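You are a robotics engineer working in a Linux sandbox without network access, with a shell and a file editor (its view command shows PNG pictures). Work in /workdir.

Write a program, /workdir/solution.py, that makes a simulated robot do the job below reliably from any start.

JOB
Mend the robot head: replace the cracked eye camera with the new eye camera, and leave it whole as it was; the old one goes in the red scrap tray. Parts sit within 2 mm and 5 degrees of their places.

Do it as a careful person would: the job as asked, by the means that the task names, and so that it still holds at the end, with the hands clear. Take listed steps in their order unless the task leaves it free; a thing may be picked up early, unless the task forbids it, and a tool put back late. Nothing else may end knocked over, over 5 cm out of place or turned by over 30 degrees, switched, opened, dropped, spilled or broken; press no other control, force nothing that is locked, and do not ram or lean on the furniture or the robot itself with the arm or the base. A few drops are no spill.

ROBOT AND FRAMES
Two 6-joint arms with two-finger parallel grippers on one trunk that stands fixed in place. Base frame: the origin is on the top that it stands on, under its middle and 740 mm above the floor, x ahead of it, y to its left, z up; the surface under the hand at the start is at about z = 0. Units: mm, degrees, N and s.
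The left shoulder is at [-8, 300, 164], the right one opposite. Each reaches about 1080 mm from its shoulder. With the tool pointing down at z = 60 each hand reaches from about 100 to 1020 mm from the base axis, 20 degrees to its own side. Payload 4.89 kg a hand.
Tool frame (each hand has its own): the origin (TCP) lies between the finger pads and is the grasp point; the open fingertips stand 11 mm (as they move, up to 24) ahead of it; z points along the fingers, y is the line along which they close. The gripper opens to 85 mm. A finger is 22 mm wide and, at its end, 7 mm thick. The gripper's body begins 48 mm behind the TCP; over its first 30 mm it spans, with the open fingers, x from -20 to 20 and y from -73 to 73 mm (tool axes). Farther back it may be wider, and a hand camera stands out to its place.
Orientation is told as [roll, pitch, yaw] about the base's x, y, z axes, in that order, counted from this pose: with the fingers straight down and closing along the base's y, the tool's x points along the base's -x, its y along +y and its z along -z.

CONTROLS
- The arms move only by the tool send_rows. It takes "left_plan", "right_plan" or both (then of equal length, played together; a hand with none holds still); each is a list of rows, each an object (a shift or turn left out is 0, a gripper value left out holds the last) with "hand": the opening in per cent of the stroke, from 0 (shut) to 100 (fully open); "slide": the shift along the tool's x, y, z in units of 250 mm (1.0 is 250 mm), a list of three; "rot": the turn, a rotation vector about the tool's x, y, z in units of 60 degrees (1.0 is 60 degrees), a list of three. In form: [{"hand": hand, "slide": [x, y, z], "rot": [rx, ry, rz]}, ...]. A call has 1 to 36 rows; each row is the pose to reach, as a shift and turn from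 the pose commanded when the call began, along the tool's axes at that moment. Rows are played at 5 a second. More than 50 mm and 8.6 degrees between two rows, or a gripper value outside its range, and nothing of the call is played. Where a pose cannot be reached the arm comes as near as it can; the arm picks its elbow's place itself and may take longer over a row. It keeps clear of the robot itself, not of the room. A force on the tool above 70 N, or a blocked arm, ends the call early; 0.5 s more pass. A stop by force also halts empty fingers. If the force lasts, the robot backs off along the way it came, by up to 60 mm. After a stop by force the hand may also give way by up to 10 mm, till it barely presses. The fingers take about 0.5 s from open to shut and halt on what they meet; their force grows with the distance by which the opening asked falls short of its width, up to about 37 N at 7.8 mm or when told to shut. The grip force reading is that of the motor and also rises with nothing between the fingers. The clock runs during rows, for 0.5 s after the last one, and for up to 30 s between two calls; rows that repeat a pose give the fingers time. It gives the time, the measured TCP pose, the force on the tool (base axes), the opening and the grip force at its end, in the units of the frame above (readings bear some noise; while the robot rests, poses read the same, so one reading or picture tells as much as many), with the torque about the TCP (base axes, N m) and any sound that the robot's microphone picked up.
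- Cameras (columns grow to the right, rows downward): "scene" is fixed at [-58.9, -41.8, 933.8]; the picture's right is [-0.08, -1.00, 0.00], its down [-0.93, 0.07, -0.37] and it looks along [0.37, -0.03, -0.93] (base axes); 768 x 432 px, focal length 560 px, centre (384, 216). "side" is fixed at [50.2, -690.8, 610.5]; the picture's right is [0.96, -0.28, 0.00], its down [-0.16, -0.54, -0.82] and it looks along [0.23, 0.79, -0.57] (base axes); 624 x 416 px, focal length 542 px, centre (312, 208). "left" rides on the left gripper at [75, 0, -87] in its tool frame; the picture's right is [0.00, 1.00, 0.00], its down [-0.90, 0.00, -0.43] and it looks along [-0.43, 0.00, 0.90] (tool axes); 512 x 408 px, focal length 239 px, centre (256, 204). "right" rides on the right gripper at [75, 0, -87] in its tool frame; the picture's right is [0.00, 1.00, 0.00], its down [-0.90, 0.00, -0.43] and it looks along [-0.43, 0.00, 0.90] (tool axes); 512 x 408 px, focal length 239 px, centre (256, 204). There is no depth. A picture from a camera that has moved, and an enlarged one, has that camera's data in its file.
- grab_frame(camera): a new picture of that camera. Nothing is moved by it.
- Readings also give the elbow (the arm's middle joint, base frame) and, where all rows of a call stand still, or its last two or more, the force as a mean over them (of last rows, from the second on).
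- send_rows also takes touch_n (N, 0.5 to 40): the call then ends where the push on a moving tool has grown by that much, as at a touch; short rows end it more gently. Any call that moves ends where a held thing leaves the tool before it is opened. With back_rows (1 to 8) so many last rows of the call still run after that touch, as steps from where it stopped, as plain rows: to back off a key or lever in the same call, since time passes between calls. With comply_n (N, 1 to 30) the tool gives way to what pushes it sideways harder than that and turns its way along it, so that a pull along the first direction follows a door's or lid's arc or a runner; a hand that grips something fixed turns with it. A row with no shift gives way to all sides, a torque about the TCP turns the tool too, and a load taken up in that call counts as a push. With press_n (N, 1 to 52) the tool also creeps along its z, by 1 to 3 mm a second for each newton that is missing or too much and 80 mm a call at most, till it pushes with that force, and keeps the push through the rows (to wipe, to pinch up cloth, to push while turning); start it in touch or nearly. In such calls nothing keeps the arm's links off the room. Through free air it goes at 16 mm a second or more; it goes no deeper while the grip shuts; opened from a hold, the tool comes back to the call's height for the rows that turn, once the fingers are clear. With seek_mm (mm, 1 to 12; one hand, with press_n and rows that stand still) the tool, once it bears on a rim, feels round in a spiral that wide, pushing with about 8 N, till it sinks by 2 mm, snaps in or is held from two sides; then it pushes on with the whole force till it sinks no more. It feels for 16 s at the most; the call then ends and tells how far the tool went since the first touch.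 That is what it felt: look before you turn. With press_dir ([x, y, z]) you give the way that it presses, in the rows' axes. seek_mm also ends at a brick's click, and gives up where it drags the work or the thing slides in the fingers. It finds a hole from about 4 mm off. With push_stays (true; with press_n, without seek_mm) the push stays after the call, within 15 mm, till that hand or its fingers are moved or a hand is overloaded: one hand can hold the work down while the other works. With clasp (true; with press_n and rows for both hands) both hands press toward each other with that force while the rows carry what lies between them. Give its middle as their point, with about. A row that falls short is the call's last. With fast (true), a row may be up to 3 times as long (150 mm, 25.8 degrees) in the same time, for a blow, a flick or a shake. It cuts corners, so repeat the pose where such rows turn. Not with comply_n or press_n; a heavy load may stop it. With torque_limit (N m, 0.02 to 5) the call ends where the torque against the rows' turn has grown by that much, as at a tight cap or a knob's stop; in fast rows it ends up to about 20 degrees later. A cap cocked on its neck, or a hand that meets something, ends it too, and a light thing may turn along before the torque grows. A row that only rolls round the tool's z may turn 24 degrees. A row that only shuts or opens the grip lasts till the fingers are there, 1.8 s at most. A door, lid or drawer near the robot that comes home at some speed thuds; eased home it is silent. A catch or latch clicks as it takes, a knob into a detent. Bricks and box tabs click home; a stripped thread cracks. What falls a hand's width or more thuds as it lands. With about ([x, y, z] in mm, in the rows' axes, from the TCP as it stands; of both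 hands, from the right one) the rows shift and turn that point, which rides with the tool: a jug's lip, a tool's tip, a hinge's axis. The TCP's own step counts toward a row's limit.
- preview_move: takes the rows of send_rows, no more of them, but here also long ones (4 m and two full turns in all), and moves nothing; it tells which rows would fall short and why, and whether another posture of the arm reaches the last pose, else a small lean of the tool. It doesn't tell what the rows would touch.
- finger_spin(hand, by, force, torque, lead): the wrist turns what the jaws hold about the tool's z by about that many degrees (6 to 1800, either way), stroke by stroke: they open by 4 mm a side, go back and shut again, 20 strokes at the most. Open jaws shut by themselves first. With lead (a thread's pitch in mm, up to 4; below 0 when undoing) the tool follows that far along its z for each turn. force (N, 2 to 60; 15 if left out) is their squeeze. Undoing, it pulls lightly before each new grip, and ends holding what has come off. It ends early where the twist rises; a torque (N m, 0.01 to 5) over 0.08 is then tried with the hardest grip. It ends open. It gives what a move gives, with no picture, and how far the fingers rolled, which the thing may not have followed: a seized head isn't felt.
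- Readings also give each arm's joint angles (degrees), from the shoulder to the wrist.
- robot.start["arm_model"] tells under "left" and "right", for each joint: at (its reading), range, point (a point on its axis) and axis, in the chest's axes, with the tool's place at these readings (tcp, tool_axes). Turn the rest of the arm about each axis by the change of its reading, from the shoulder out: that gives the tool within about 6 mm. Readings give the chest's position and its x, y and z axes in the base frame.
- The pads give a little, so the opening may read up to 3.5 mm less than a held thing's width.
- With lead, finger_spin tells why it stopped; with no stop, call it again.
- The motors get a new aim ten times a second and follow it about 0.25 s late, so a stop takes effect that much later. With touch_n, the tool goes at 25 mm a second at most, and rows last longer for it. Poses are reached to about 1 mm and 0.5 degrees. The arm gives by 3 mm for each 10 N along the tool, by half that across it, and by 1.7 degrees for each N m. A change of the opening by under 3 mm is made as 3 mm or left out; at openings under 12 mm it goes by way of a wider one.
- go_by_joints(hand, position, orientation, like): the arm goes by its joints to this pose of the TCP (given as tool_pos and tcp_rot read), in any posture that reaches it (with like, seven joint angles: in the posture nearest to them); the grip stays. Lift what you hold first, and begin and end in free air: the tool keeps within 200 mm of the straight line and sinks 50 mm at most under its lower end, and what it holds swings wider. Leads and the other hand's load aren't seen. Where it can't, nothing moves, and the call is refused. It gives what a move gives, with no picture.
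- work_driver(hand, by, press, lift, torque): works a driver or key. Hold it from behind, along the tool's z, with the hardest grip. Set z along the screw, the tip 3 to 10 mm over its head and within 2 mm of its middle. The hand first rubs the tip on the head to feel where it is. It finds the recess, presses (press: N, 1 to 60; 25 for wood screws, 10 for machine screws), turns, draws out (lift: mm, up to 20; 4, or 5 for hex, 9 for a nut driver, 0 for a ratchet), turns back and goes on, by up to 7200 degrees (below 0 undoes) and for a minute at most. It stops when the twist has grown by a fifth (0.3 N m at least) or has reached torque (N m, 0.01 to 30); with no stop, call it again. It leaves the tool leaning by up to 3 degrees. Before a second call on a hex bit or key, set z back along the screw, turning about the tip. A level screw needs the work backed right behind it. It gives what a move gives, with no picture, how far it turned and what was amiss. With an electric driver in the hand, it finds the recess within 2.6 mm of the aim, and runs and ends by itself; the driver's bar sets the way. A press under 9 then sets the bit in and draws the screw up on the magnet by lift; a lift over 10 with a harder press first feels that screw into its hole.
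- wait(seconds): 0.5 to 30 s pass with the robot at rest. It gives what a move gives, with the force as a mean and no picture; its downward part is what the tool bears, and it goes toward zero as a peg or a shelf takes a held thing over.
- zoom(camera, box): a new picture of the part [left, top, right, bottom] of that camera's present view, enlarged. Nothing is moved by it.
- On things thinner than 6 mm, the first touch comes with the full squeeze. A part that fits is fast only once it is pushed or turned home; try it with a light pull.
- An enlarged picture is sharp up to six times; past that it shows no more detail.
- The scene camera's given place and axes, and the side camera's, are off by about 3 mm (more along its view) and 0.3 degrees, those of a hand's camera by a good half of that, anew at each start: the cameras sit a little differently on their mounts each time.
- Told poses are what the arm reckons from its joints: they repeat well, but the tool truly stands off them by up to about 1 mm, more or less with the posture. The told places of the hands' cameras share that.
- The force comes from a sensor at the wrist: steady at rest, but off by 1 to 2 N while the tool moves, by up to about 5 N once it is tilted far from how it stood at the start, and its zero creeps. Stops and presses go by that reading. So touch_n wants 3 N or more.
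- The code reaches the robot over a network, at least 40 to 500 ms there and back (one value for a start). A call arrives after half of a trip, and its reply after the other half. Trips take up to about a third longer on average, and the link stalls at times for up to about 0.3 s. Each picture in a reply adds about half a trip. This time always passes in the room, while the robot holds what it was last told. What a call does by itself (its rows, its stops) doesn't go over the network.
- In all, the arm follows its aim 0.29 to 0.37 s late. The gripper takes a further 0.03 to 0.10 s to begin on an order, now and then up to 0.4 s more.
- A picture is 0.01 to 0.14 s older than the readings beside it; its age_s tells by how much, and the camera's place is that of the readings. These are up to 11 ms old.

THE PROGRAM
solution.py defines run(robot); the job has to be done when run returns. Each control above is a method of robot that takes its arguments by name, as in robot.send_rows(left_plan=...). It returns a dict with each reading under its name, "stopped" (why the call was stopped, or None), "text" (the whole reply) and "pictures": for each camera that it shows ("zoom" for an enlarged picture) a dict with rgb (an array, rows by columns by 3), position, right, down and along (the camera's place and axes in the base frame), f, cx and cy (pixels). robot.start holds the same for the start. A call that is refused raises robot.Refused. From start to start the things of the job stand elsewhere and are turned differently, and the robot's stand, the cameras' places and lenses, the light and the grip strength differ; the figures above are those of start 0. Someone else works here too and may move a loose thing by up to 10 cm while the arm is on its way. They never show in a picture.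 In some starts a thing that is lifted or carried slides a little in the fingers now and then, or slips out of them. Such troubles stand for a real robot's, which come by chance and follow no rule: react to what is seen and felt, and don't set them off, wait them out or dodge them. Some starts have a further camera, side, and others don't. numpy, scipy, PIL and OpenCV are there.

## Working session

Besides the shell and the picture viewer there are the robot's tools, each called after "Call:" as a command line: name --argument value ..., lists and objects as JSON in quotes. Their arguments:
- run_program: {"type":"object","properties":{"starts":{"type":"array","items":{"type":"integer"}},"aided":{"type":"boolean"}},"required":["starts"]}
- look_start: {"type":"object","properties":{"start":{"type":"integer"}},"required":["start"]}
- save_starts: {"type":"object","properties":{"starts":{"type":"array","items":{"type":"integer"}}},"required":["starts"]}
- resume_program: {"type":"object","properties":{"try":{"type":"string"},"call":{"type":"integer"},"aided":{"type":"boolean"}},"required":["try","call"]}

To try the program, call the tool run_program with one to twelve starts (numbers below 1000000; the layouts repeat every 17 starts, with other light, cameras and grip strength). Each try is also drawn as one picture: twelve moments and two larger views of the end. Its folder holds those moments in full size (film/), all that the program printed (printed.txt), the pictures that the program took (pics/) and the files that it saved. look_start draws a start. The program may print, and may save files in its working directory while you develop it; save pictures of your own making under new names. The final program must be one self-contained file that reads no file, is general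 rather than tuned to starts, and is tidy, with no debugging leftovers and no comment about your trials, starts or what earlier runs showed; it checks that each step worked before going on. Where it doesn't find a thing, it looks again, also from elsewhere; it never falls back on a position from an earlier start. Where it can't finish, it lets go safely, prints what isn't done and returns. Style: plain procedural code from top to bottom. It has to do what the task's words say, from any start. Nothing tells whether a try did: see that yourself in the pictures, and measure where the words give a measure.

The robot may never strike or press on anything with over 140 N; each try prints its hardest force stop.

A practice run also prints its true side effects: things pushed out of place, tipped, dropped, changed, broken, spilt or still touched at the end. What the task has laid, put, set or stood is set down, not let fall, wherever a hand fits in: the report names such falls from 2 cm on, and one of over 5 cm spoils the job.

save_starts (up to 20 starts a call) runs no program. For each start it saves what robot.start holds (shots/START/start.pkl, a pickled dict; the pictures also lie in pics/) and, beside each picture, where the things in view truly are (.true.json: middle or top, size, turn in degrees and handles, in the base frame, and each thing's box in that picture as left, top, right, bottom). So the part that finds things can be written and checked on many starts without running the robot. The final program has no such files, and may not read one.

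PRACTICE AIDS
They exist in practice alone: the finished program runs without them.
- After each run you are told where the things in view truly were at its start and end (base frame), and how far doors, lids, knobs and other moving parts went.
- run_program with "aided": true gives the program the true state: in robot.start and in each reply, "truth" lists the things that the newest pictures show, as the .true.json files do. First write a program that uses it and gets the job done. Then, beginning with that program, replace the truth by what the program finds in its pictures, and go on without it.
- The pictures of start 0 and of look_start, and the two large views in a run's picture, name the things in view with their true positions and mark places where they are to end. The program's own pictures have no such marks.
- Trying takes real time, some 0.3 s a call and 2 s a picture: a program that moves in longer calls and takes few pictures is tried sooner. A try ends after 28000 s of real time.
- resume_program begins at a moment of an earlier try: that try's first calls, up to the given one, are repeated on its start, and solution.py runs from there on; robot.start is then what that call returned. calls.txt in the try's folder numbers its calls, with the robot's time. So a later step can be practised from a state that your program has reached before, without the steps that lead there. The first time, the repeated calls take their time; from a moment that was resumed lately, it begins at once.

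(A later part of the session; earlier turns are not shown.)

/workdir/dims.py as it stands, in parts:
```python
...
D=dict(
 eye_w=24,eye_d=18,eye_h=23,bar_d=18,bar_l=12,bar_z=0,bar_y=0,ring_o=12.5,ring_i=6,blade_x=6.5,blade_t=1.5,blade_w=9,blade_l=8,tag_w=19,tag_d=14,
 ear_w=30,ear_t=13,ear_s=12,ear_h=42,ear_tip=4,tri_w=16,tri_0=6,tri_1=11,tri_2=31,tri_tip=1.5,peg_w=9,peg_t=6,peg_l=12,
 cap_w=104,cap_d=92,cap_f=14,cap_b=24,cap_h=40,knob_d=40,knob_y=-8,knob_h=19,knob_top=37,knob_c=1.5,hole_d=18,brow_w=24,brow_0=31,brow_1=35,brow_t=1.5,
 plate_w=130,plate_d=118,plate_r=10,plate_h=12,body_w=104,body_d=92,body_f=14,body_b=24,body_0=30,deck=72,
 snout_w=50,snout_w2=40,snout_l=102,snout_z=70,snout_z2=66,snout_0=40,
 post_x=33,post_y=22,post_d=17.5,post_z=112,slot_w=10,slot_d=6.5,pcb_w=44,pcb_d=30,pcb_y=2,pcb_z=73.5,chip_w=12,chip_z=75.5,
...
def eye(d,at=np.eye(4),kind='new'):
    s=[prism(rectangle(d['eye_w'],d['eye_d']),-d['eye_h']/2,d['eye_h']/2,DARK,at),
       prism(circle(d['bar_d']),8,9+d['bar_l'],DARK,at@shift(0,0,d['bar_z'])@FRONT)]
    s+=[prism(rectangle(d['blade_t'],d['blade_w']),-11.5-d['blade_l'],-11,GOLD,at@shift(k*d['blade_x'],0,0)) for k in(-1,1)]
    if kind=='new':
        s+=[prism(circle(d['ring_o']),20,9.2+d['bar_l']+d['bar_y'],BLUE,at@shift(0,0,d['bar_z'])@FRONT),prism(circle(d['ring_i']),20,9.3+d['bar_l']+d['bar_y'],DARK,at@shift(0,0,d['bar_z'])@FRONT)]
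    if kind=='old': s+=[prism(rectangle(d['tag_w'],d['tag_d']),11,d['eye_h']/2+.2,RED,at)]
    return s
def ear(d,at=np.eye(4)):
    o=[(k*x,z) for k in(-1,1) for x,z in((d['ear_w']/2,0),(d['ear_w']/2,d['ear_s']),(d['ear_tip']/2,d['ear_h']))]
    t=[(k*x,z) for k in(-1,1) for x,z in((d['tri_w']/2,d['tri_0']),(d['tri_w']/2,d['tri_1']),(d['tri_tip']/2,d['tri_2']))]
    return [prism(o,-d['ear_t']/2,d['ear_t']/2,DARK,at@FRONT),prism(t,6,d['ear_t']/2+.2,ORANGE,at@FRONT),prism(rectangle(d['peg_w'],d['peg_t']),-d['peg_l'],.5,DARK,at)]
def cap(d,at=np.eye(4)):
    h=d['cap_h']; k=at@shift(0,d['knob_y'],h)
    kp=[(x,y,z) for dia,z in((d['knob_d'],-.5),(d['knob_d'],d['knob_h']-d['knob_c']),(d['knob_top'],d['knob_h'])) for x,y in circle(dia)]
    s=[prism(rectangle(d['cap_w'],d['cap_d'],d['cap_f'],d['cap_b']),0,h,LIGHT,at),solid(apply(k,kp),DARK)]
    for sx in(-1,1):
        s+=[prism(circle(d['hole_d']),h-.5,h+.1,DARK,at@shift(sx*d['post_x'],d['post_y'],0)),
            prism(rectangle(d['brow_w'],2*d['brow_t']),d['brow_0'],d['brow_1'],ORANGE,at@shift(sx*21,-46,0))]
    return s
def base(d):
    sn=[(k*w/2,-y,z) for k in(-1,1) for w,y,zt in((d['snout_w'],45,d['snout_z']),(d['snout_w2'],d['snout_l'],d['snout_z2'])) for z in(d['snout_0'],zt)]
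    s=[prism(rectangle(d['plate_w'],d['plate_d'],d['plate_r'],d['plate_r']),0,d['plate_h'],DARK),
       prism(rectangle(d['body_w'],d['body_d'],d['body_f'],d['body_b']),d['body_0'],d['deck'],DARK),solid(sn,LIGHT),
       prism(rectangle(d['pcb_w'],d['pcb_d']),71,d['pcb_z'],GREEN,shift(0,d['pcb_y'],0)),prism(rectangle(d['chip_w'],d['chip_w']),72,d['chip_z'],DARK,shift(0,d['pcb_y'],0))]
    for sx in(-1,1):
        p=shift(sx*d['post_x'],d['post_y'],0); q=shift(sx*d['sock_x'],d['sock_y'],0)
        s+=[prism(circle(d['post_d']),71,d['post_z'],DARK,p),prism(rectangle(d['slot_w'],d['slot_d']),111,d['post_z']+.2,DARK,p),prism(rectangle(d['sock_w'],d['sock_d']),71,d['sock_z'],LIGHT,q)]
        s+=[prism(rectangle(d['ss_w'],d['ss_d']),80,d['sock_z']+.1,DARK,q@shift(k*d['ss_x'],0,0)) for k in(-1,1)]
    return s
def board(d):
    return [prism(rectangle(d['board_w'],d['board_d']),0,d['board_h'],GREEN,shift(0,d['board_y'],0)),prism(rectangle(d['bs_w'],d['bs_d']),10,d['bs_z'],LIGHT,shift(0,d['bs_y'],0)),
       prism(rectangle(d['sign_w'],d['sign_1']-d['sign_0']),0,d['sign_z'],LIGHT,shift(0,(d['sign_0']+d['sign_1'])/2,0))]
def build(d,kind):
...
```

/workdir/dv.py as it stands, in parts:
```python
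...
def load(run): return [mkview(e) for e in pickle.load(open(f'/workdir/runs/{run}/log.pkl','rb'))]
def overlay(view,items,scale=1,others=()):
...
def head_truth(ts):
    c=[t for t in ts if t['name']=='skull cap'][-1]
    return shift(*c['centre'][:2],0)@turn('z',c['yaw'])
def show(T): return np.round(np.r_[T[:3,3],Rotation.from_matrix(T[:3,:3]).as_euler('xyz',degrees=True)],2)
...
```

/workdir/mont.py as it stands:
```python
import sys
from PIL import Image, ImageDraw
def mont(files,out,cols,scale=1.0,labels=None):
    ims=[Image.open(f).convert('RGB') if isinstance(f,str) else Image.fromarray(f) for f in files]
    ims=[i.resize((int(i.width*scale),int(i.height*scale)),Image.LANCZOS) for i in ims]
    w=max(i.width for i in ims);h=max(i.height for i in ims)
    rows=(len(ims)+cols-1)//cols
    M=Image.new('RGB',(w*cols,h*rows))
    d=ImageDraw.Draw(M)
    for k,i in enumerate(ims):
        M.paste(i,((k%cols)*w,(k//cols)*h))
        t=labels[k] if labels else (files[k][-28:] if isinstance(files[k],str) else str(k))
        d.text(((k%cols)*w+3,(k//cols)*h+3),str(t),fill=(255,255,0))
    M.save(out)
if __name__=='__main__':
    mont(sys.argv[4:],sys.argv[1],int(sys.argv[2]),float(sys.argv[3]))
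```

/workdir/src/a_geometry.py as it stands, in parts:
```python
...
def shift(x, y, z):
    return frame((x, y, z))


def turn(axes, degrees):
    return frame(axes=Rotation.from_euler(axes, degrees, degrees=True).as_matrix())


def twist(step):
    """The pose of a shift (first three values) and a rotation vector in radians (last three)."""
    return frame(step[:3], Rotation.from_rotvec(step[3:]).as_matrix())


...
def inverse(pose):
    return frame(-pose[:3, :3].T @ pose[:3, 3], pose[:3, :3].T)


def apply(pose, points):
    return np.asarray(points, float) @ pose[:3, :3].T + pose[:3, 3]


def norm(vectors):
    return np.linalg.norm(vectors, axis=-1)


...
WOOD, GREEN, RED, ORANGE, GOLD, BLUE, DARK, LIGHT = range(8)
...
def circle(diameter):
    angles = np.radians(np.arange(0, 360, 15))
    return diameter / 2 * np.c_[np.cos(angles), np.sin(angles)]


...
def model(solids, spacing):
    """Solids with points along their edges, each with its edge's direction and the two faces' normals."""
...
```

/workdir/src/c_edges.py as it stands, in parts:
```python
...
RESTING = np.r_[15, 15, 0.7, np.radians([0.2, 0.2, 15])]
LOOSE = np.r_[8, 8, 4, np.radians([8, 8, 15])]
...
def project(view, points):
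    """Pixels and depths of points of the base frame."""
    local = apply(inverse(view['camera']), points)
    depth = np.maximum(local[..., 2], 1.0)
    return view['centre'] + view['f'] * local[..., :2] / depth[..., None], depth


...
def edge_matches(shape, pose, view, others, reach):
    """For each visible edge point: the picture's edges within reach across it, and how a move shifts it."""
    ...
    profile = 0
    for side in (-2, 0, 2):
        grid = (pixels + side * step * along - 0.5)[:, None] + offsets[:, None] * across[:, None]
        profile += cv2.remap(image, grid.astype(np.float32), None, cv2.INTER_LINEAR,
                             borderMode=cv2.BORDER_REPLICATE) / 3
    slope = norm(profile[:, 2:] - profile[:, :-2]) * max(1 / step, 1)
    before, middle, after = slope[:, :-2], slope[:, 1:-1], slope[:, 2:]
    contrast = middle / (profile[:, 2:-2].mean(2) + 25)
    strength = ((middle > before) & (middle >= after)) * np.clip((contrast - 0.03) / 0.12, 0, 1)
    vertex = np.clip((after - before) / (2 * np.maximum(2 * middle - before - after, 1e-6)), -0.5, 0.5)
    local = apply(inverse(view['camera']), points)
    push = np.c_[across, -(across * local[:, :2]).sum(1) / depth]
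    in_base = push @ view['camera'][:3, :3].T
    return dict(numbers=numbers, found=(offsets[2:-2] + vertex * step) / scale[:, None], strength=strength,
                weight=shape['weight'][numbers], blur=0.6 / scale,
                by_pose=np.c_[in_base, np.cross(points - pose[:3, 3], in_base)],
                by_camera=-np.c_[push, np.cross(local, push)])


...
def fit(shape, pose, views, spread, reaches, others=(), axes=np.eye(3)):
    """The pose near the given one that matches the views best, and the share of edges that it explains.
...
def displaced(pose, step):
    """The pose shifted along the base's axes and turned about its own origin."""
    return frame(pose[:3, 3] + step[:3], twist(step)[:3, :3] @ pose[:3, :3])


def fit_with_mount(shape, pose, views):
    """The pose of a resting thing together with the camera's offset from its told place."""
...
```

View /workdir/m1.png

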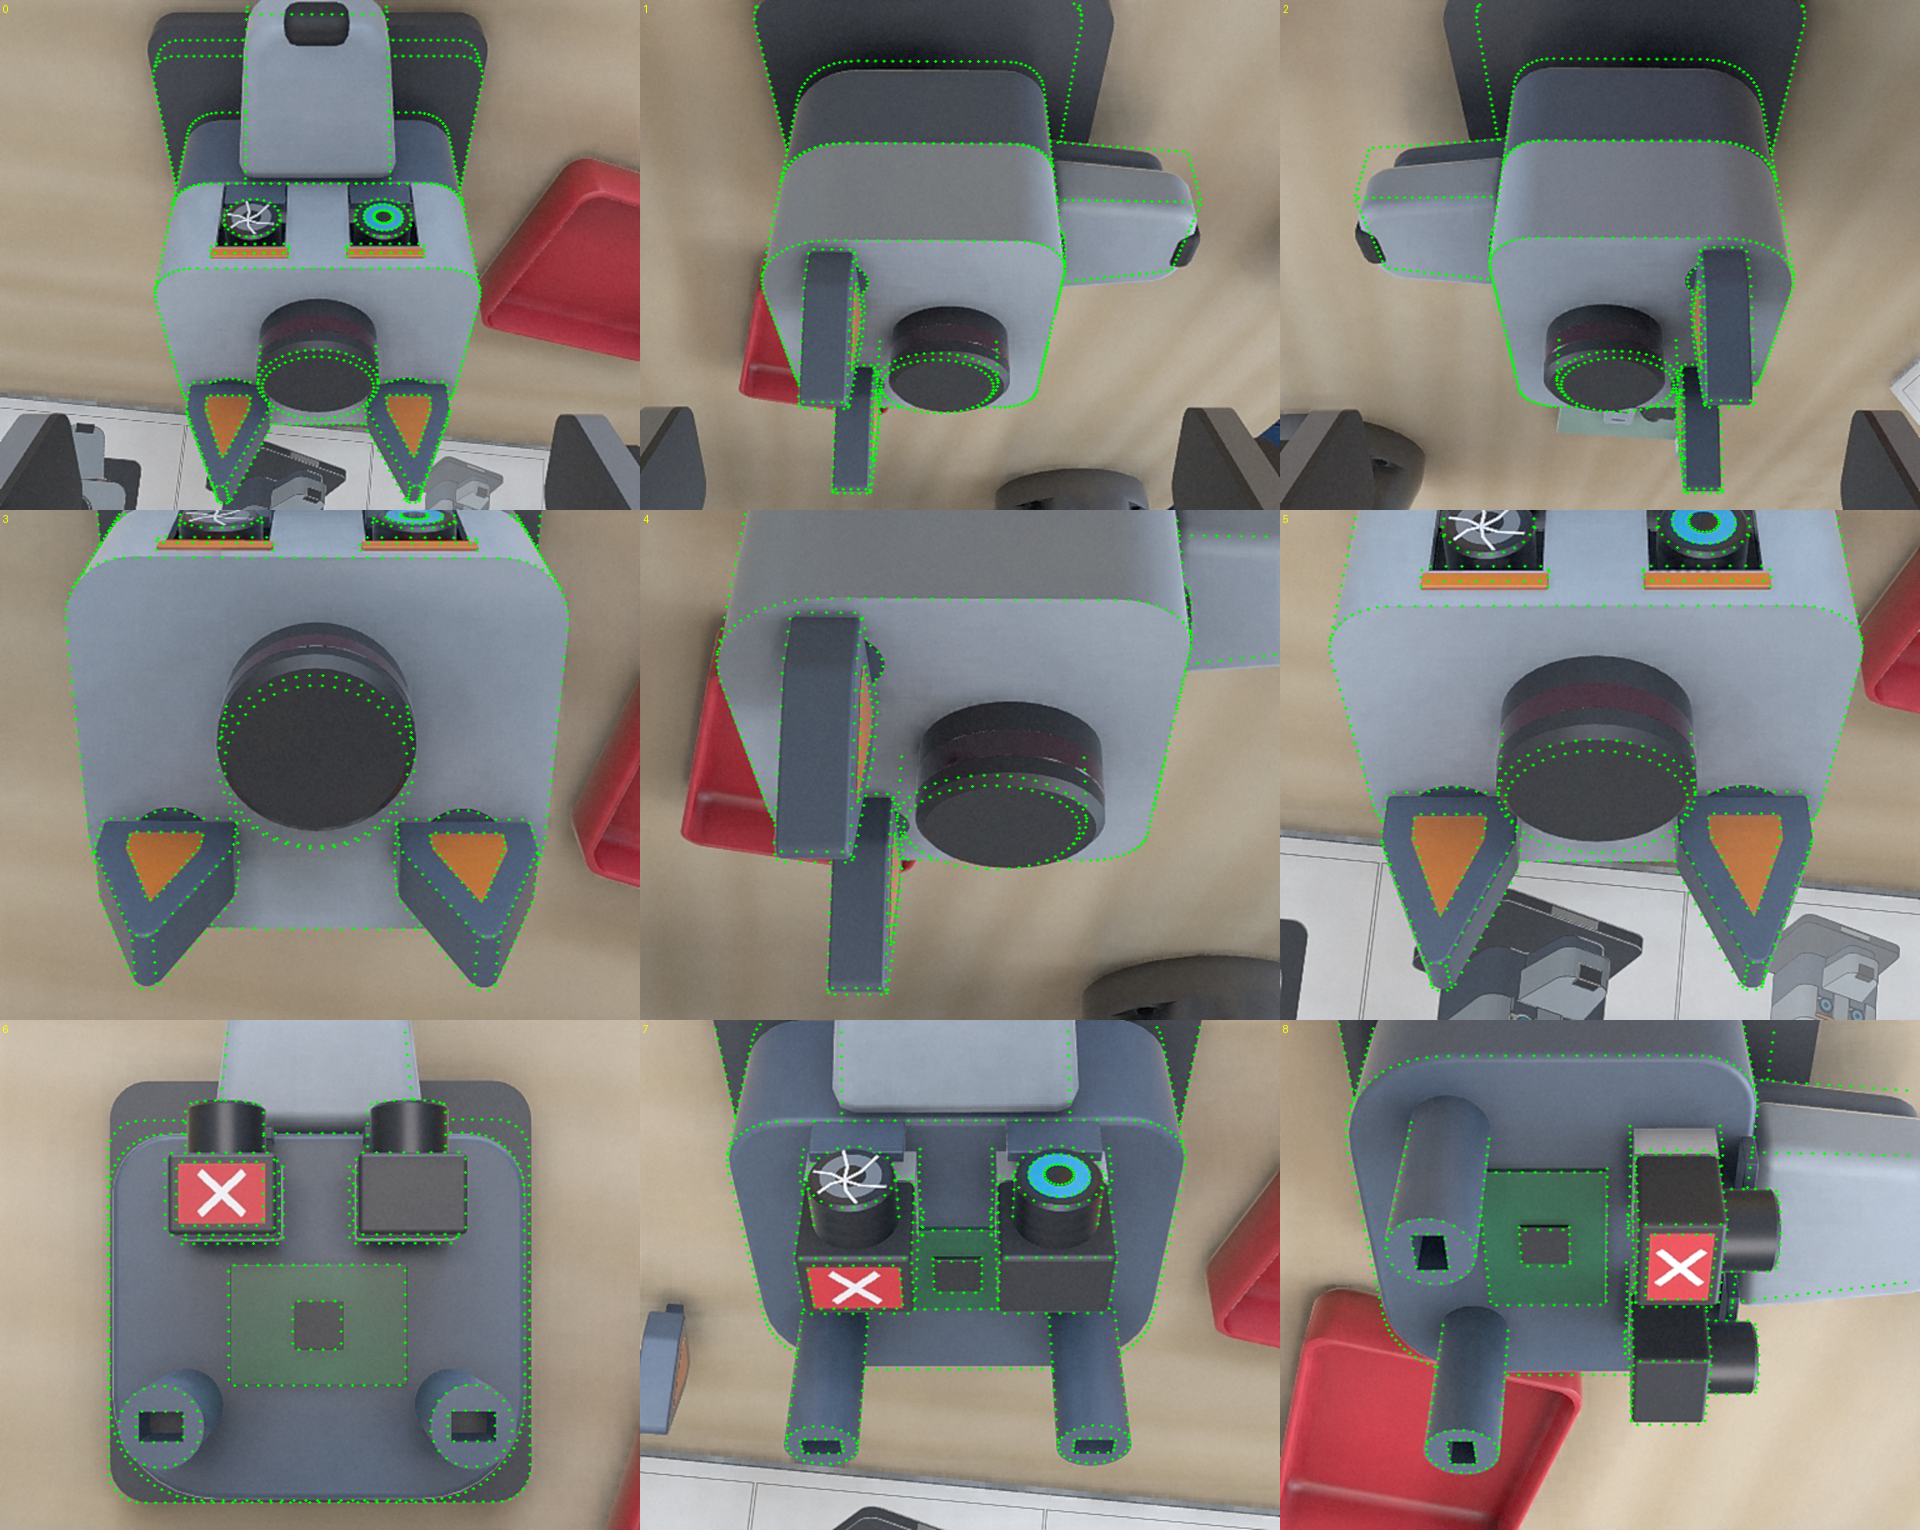

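```bash
cd /workdir && python3 - <<'E'
s=open('dims.py').read()
s=s.replace("knob_y=-8","knob_y=-11").replace("(d['knob_d'],-.5)","(d['knob_d'],0)").replace("plate_d=118,","plate_d=134,plate_y=-8,").replace("0,d['plate_h'],DARK)","0,d['plate_h'],DARK,shift(0,d['plate_y'],0))").replace("body_0=30","body_0=35")
s=s.replace("circle(d['bar_d']),8,","circle(d['bar_d']),d['eye_d']/2,").replace("-11.5-d['blade_l'],-11,","-11.5-d['blade_l'],-d['eye_h']/2,").replace("-d['peg_l'],.5,","-d['peg_l'],0,")
s=s.replace("d['post_d']),71,","d['post_d']),d['deck'],").replace("d['sock_d']),71,","d['sock_d']),d['deck'],").replace("d['bs_d']),10,","d['bs_d']),d['board_h'],").replace("snout_0=40","snout_0=46").replace("snout_w=50,snout_w2=40","snout_w=54,snout_w2=42")
open('dims.py','w').write(s)
E
cat > ba.py <<'E'
# joint fit of dimensions, per-run camera offsets and poses
from dv import *
import sys,json,os
if os.path.exists('dims.json'): D.update(json.load(open('dims.json')))
def sample_index(solids,spacing):
    out=[];o=0
    for b in solids:
        for a,c,_,_ in b['edges'] if b['trust'] else ():
            L=norm(b['corners'][c]-b['corners'][a]); n=int(np.ceil(L/spacing)) if L>0.6 else 0
            out+=[(o+a,o+c,(k+.5)/n) for k in range(n)]
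        o+=len(b['corners'])
    return np.array(out)
def rest_search(M,c,views):
    best=(-1,None)
    for R in [turn('y',90),turn('y',-90),turn('x',-90),turn('x',90),turn('x',47),np.eye(4)]:
        for yaw in range(0,360,20):
            P=turn('z',yaw)@R; P[:3,3]=c-P[:3,:3]@M['middle']
            P,s=fit(M,P,views,LOOSE,(4,2))
            if s>best[0]: best=(s,P)
    return fit(M,best[1],views,LOOSE,(2,1,1))
def collect():
    G=[];C={}
    for st in (0,1,3,5,7,9,12,13,14,16):
        V=load(f'011_start{st}'); tag=lambda t:[v for v in V if v['tag']==t]
        ts=[t for v in V[:8] for t in v['truth']]
        P,C[st],s=fit_with_mount(model(build(D,'OCPM'),3),head_truth(ts),tag('head')); print(st,'head',show(P),show(C[st]),round(s,2))
        for v in V: v['camera0']=v['camera']; v['camera']=v['camera']@C[st]
        G.append([st,'OCPM',P,tag('head')+tag('over'),RESTING])
        for k,t in(('OC','cap top'),('O','open')):
            if tag(t): G.append([st,k,P,tag(t)+(tag('eye pre') if k=='O' else []),RESTING])
        N=[t for t in ts if t['name']=='eye camera' and t['centre'][2]<50][-1]
        Q,s=rest_search(model(build(D,'new'),3),np.array(N['centre']),tag('new')); print('  new',show(Q),round(s,2),N['centre'],N['tilt']); G.append([st,'new',Q,tag('new'),LOOSE])
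        B=[t for t in ts if t['name']=='spare eye board'][-1]; G.append([st,'board',shift(*B['centre'][:2],0)@turn('z',B['yaw']),tag('over')+tag('new'),RESTING])
        E=tag('ear parked')
        for k in range(0,len(E),2):
            e=[t for t in E[k+1]['truth'] if t['name']=='pointed ear' and t['centre'][2]<50]
            if not e: continue
            e=min(e,key=lambda t:norm(project(E[k+1],t['centre'])[0]-[256,204]))
            Q,s=rest_search(model(build(D,'ear'),3),np.array(e['centre']),E[k:k+2]); print('  ear',show(Q),round(s,2),e['centre'],e['tilt']); G.append([st,'ear',Q,E[k:k+2],LOOSE])
        if tag('cap parked'):
            c=[t for t in tag('cap parked')[0]['truth'] if t['name']=='skull cap'][0]; G.append([st,'cap',shift(*c['centre'][:2],0)@turn('z',c['yaw']),tag('cap parked'),RESTING])
    V=load('003_start8'); P,C[8],s=fit_with_mount(model(build(D,'OCPM'),3),shift(257.8,-29,0)@turn('z',-82),V)
    V2=[v for v in load('005_start8') if v['tag'].startswith(('open','eye pre'))]; V3=load('006_start8')
    for v in V+V2+V3: v['camera0']=v['camera']
    G+=[[8,'OCPM',P,V,RESTING],[8,'O',P,V2,RESTING]]
    pickle.dump((G,C),open('ba.pkl','wb'))
if __name__=='__main__': collect()
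E
time python3 ba.py
```

```text
0 head [ 248.84  -95.55    0.05    0.16   -0.02 -137.14] [-0.63  0.4   2.99  0.13 -0.15 -0.04] 0.86
  new [ 227.72 -233.78   17.47   59.26  -55.95  171.16] 0.95 [221.0, -233.0, 14.0] 73
  ear [370.25  30.77  11.56   0.09  -0.12   0.66] 0.91 [370.0, 30.0, 27.0] 0
  ear [150.87  42.93   6.67 -89.58  -1.32   3.48] 0.96 [150.0, 57.0, 6.0] 90
1 head [ 196.85   -9.49    0.04    0.13    0.   -104.89] [-1.28  0.03  2.5  -0.02  0.04  0.06] 0.83
  new [ 198.02 -223.31   22.66  -48.61  -89.21 -117.35] 0.95 [192.0, -218.0, 23.0] 90
  ear [ 369.77  -30.26   11.1     0.59    0.07 -179.26] 0.84 [369.0, -30.0, 27.0] 0
  ear [352.58  72.04   6.15 -92.41  -1.05  -0.05] 0.92 [352.0, 87.0, 6.0] 90
3 head [264.7  -50.15  -0.01   0.2    0.06 -44.98] [-2.37 -0.04 -0.42  0.1  -0.01  0.08] 0.82
  new [ 203.73 -223.67    8.77  -90.21    0.5  -162.76] 0.97 [203.0, -220.0, 15.0] 90
  ear [379.45  89.97  11.74  -0.35  -0.26   0.22] 0.9 [380.0, 90.0, 27.0] 0
  ear [371.17 182.82   5.95 -89.02  -1.46  10.25] 0.92 [369.0, 197.0, 6.0] 90
5 head [ 263.5  -130.52   -0.      0.33   -0.26 -158.73] [-0.87 -0.37 -0.41  0.15 -0.1   0.02] 0.83
  new [ 184.59 -315.43   23.22  166.3   -88.77  138.97] 0.92 [182.0, -321.0, 23.0] 90
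  ear [ 370.35   10.12   11.69    0.63    0.21 -179.03] 0.87 [371.0, 11.0, 27.0] 0
7 head [261.5   -4.14   0.08   0.21   0.14 -92.1 ] [-1.24 -0.58  2.18  0.03  0.18  0.15] 0.78
  new [ 134.33 -264.32   17.97   36.29  -25.82 -158.39] 0.75 [131.0, -263.0, 13.0] 47
9 head [253.88 -49.3   -0.02   0.12   0.09 -71.98] [ 0.53 -0.02 -1.79  0.12  0.04  0.  ] 0.82
  new [ 212.05 -193.3    22.79  172.31  -88.83  138.15] 0.94 [210.0, -201.0, 23.0] 90
  ear [ 359.76 -189.52   11.72   -0.65    0.19  179.58] 0.88 [360.0, -190.0, 27.0] 0
  ear [357.86  85.31   7.55 -92.31  -1.15  -2.14] 0.94 [359.0, 100.0, 6.0] 90
12 head [ 225.41  -11.73   -0.04    0.2     0.01 -158.75] [-0.38  0.18 -1.77 -0.11 -0.01  0.  ] 0.84
  new [ 149.82 -229.48   23.47  101.    -87.86  155.34] 0.94 [142.0, -232.0, 23.0] 90
  ear [ 373.45 -109.12   11.42    0.69    0.44 -179.79] 0.87 [373.0, -109.0, 27.0] 0
13 head [227.58 -89.45  -0.01   0.02  -0.09 -56.41] [-0.72  0.08  0.14  0.09 -0.04 -0.03] 0.83
  new [ 227.51 -417.99   12.2   -39.62   89.73 -150.02] 0.93 [224.0, -411.0, 12.0] 90
  ear [ 380.81   -0.31   12.28    0.43    0.09 -179.29] 0.87 [381.0, 1.0, 27.0] 0
  ear [ 150.63   73.76    6.59  -92.29    0.86 -178.58] 0.94 [151.0, 60.0, 6.0] 90
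14 head [311.86 -60.29   0.01   0.12   0.04 -70.14] [ 1.58  0.16  0.37 -0.02 -0.04 -0.08] 0.81
  new [ 191.05 -358.59   22.68 -156.18  -89.45 -135.28] 0.93 [198.0, -358.0, 23.0] 90
  ear [ 350.23  110.28   11.97    0.41    0.72 -179.7 ] 0.87 [350.0, 110.0, 27.0] 0
  ear [ 149.8  -128.44    6.52  -92.61    0.88 -179.27] 0.95 [149.0, -143.0, 6.0] 90
16 head [ 371.01 -124.6    -0.01    0.05   -0.03  -90.05] [-1.21  0.72  0.27 -0.19 -0.07 -0.  ] 0.79
  new [ 221.04 -348.57    9.26  -89.68   -0.24 -137.54] 0.93 [219.0, -345.0, 15.0] 90
  ear [ 229.86  -20.44   11.85    0.5     0.25 -179.4 ] 0.84 [230.0, -20.0, 27.0] 0
  ear [350.61  53.33   6.22  93.18  -2.29   1.11] 0.83 [351.0, 39.0, 6.0] 90
real	0m52.579s
user	0m42.286s
sys	0m11.051s
```

```bash
cd /workdir && cat > ba2.py <<'E'
from ba import *
G,C=pickle.load(open('ba.pkl','rb'))
def orange(P,views):
    s=0
    for v in views:
        if apply(inverse(P),v['camera'][:3,3])[1]<-8:
            u=project(v,apply(P,[0,-6.7,14]))[0].astype(int); c=v['rgb'][u[1],u[0]].astype(float); s+=1 if c[0]>1.6*c[1] else -1
    return s
G=[g for g in G if not(g[0]==7 and g[1]=='new')]
for g in G:
    if g[1]=='ear' and orange(g[2]@turn('z',180),g[3])>orange(g[2],g[3]): g[2]=g[2]@turn('z',180)
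fixed=dict(cap_w=.05,cap_d=.05,deck=.1,cap_h=.2,eye_w=.2,ear_z=.1,board_y=2,bs_y=2,plate_y=3,plate_d=4,snout_w=3,snout_w2=3,snout_l=3,snout_z=3,snout_z2=3,snout_0=3,body_0=3,board_w=3,board_d=3,sign_0=2,sign_1=2,sign_w=2,cap_b=3,body_b=3,plate_r=3)
names=list(D); D0=dict(D); sd=np.array([fixed.get(n,1.) for n in names]); starts=list(C)
nd=len(names); ng=len(G); N=nd+6*len(starts)+6*ng
moved=np.zeros(N)
for it,reach in enumerate((3,3,2,2,1.5,1,1,.8,.8)):
    H=np.eye(N); b=-moved.copy(); cache={}; sup={}
    for gi,(st,kind,P,views,spread) in enumerate(G):
        if kind not in cache:
            S=build(D,kind); M=model(S,3); idx=sample_index(S,3); a,c,f=idx[:,0].astype(int),idx[:,1].astype(int),idx[:,2:]
            dP=[]
            for n in names:
                Vx=np.vstack([s['corners'] for s in build(dict(D,**{n:D[n]+.01}),kind)]); dV=(Vx-M['corners'])/.01; dP.append(dV[a]*(1-f)+dV[c]*f)
            cache[kind]=(M,np.array(dP))
        M,dP=cache[kind]
        for v in views:
            m=edge_matches(M,P,dict(v,camera=v['camera0']@C[st]),(),reach)
            if not m: continue
            w=np.hypot(reach*.3,m['blur'])[:,None]; bel=m['strength']*np.exp(-.5*(m['found']/w)**2); tr=m['weight']*bel.sum(1)/(bel.sum(1)+.15)/(.1+w[:,0]**2)*.3; aim=(bel*m['found']).sum(1)/(bel.sum(1)+1e-9)
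            sup.setdefault(kind,[]).append(np.mean((m['strength']*(np.abs(m['found'])<.3+m['blur'][:,None]*.5)).max(1)>.3))
            J=np.c_[np.einsum('dnk,nk->nd',dP[:,m['numbers']],m['by_pose'][:,:3]@P[:3,:3])*sd,m['by_camera']*MOUNT_SPREAD,m['by_pose']*spread*([1,1,.2,.5,.5,1] if spread is not LOOSE and spread[2]<1 else 1)]
            k=starts.index(st); col=np.r_[np.arange(nd),nd+6*k+np.arange(6),nd+6*len(starts)+6*gi+np.arange(6)]
            H[np.ix_(col,col)]+=J.T*tr@J; b[col]+=J.T@(tr*aim)
    x=np.linalg.solve(H,b); moved+=x
    for i,n in enumerate(names): D[n]+=x[i]*sd[i]
    D['ear_tip']=max(D['ear_tip'],1);D['tri_tip']=max(D['tri_tip'],.3)
    for k,st in enumerate(starts): C[st]=C[st]@twist(x[nd+6*k:][:6]*MOUNT_SPREAD)
    for gi,g in enumerate(G): g[2]=displaced(g[2],x[nd+6*len(starts)+6*gi:][:6]*g[4]*([1,1,.2,.5,.5,1] if g[4][2]<1 else 1))
    print(reach,{k:round(float(np.mean(s)),2) for k,s in sup.items()})
print({n:round(float(D[n]),2) for n in names})
for st in starts: print(st,show(C[st]),[show(g[2])[[0,1,2,5]].tolist() for g in G if g[0]==st and g[1] in('OCPM','OC','O')])
json.dump({n:float(D[n]) for n in names},open('dims.json','w')); pickle.dump((G,C),open('ba2.pkl','wb'))
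E
time python3 ba2.py
```

```text
3 {'OCPM': 0.61, 'OC': 0.6, 'O': 0.56, 'new': 0.82, 'board': 0.25, 'ear': 0.72, 'cap': 0.44}
3 {'OCPM': 0.72, 'OC': 0.7, 'O': 0.67, 'new': 0.88, 'board': 0.31, 'ear': 0.9, 'cap': 0.74}
2 {'OCPM': 0.73, 'OC': 0.71, 'O': 0.72, 'new': 0.87, 'board': 0.43, 'ear': 0.91, 'cap': 0.83}
2 {'OCPM': 0.76, 'OC': 0.74, 'O': 0.73, 'new': 0.87, 'board': 0.59, 'ear': 0.92, 'cap': 0.83}
1.5 {'OCPM': 0.77, 'OC': 0.75, 'O': 0.74, 'new': 0.88, 'board': 0.64, 'ear': 0.92, 'cap': 0.83}
1 {'OCPM': 0.78, 'OC': 0.76, 'O': 0.75, 'new': 0.89, 'board': 0.66, 'ear': 0.92, 'cap': 0.85}
1 {'OCPM': 0.78, 'OC': 0.76, 'O': 0.76, 'new': 0.9, 'board': 0.67, 'ear': 0.93, 'cap': 0.85}
0.8 {'OCPM': 0.79, 'OC': 0.77, 'O': 0.76, 'new': 0.91, 'board': 0.67, 'ear': 0.93, 'cap': 0.85}
0.8 {'OCPM': 0.79, 'OC': 0.77, 'O': 0.76, 'new': 0.91, 'board': 0.67, 'ear': 0.93, 'cap': 0.86}
{'eye_w': 23.58, 'eye_d': 17.36, 'eye_h': 22.36, 'bar_d': 17.25, 'bar_l': 11.94, 'bar_z': 0.09, 'bar_y': -0.0, 'ring_o': 12.9, 'ring_i': 6.06, 'blade_x': 6.54, 'blade_t': 1.17, 'blade_w': 8.75, 'blade_l': 7.83, 'tag_w': 19.21, 'tag_d': 14.53, 'ear_w': 29.39, 'ear_t': 12.3, 'ear_s': 12.1, 'ear_h': 40.71, 'ear_tip': 4.19, 'tri_w': 16.33, 'tri_0': 5.34, 'tri_1': 11.62, 'tri_2': 30.31, 'tri_tip': 0.72, 'peg_w': 8.89, 'peg_t': 5.84, 'peg_l': 12.2, 'cap_w': 104.04, 'cap_d': 92.04, 'cap_f': 14.94, 'cap_b': 25.85, 'cap_h': 40.1, 'knob_d': 39.98, 'knob_y': -11.86, 'knob_h': 19.6, 'knob_top': 36.48, 'knob_c': 2.6, 'hole_d': 18.67, 'brow_w': 24.08, 'brow_0': 32.36, 'brow_1': 32.5, 'brow_t': 1.04, 'plate_w': 129.82, 'plate_d': 132.93, 'plate_y': -7.61, 'plate_r': 12.86, 'plate_h': 11.53, 'body_w': 103.52, 'body_d': 91.45, 'body_f': 13.94, 'body_b': 25.56, 'body_0': 34.38, 'deck': 71.53, 'snout_w': 53.48, 'snout_w2':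 38.4, 'snout_l': 101.11, 'snout_z': 70.48, 'snout_z2': 70.05, 'snout_0': 50.8, 'post_x': 33.03, 'post_y': 22.0, 'post_d': 18.33, 'post_z': 111.83, 'slot_w': 9.3, 'slot_d': 6.25, 'pcb_w': 43.94, 'pcb_d': 29.96, 'pcb_y': 1.98, 'pcb_z': 73.33, 'chip_w': 12.04, 'chip_z': 74.77, 'sock_x': 20.97, 'sock_y': -28.02, 'sock_w': 23.99, 'sock_d': 17.92, 'sock_z': 81.41, 'ss_x': 6.5, 'ss_w': 2.2, 'ss_d': 9.6, 'eye_z': 92.32, 'ear_z': 112.21, 'board_w': 109.5, 'board_d': 94.32, 'board_h': 10.41, 'bs_w': 25.99, 'bs_d': 21.03, 'bs_z': 19.72, 'bs_y': -1.81, 'sign_w': 111.26, 'sign_0': 49.44, 'sign_1': 49.51, 'sign_z': 26.07, 'board_y': -3.12}
0 [-0.81  0.01  3.85  0.1  -0.1  -0.2 ] [[248.83, -95.43, 0.03, -136.94], [248.94, -95.44, 0.13, -137.03], [248.81, -95.51, 0.01, -136.99]]
1 [-1.16 -0.36  3.27 -0.06  0.01  0.27] [[196.81, -9.41, 0.07, -105.11], [196.77, -9.38, 0.08, -105.14], [196.41, -9.71, 0.01, -105.15]]
3 [-2.53 -0.32  0.39  0.07  0.02 -0.03] [[264.66, -50.2, 0.09, -44.89], [264.66, -50.19, 0.02, -44.91], [264.67, -50.37, -0.12, -44.89]]
5 [-1.36 -0.99  0.57  0.07  0.01  0.15] [[263.56, -130.33, -0.08, -158.83]]
7 [-1.08 -1.21  3.17 -0.06  0.13 -0.04] [[261.3, -4.2, 0.08, -91.94]]
9 [ 0.54 -0.34 -0.58  0.12  0.02  0.11] [[253.83, -49.31, -0.07, -72.14], [253.65, -48.55, -0.03, -71.39], [253.35, -49.36, -0.02, -72.18]]
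12 [-0.62 -0.11 -0.87 -0.11  0.03  0.06] [[225.39, -11.55, -0.11, -158.81]]
13 [-0.85 -0.59  1.31 -0.   -0.01  0.12] [[227.49, -89.4, -0.04, -56.58], [227.84, -89.26, 0.01, -56.55], [227.72, -89.45, -0.12, -56.54]]
14 [ 0.93 -0.45  1.06 -0.12  0.11 -0.25] [[311.82, -60.31, 0.06, -69.99], [311.65, -60.43, 0.06, -69.95], [311.77, -60.46, -0.07, -69.89]]
16 [-1.43  0.29  1.01 -0.25 -0.01 -0.17] [[371.01, -124.59, 0.01, -89.85], [371.08, -124.48, 0.05, -89.85], [370.95, -124.43, -0.05, -89.96]]
8 [ 2.15  0.54 -0.27  0.03 -0.1  -0.01] [[258.18, -28.49, 0.2, -82.2], [258.14, -28.29, 0.01, -82.29]]
real	1m1.420s
user	1m22.501s
sys	0m0.459s
```

```bash
cd /workdir && cat > t2.py <<'E'
from ba import *
G,C=pickle.load(open('ba2.pkl','rb'))
ims=[]
def add(st,kind,k,zoom=1):
    g=[g for g in G if g[0]==st and g[1]==kind][-1]; v=g[3][k]; v=dict(v,camera=v['camera0']@C[st]); M=model(build(D,kind),2 if kind in('new','ear') else 4)
    im=overlay(v,[(M,g[2])],zoom)
    if zoom>1:
        c=(project(v,apply(g[2],M['middle']))[0]*zoom).astype(int); im=im[max(c[1]-204,0):c[1]+204,max(c[0]-256,0):c[0]+256]
    ims.append(im)
add(9,'board',0,4);add(9,'board',2);add(9,'board',3);add(14,'board',4)
add(3,'new',0,1.5);add(3,'new',1,1.5);add(13,'new',0,1.5);add(0,'ear',0,2)
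add(9,'OC',0);add(9,'O',0);add(16,'O',1)
ims.append(load('011_start7')[3]['rgb'])
mont(ims,'m1.png',4,0.95)
E
python3 t2.py
```

```text
(no output)
```

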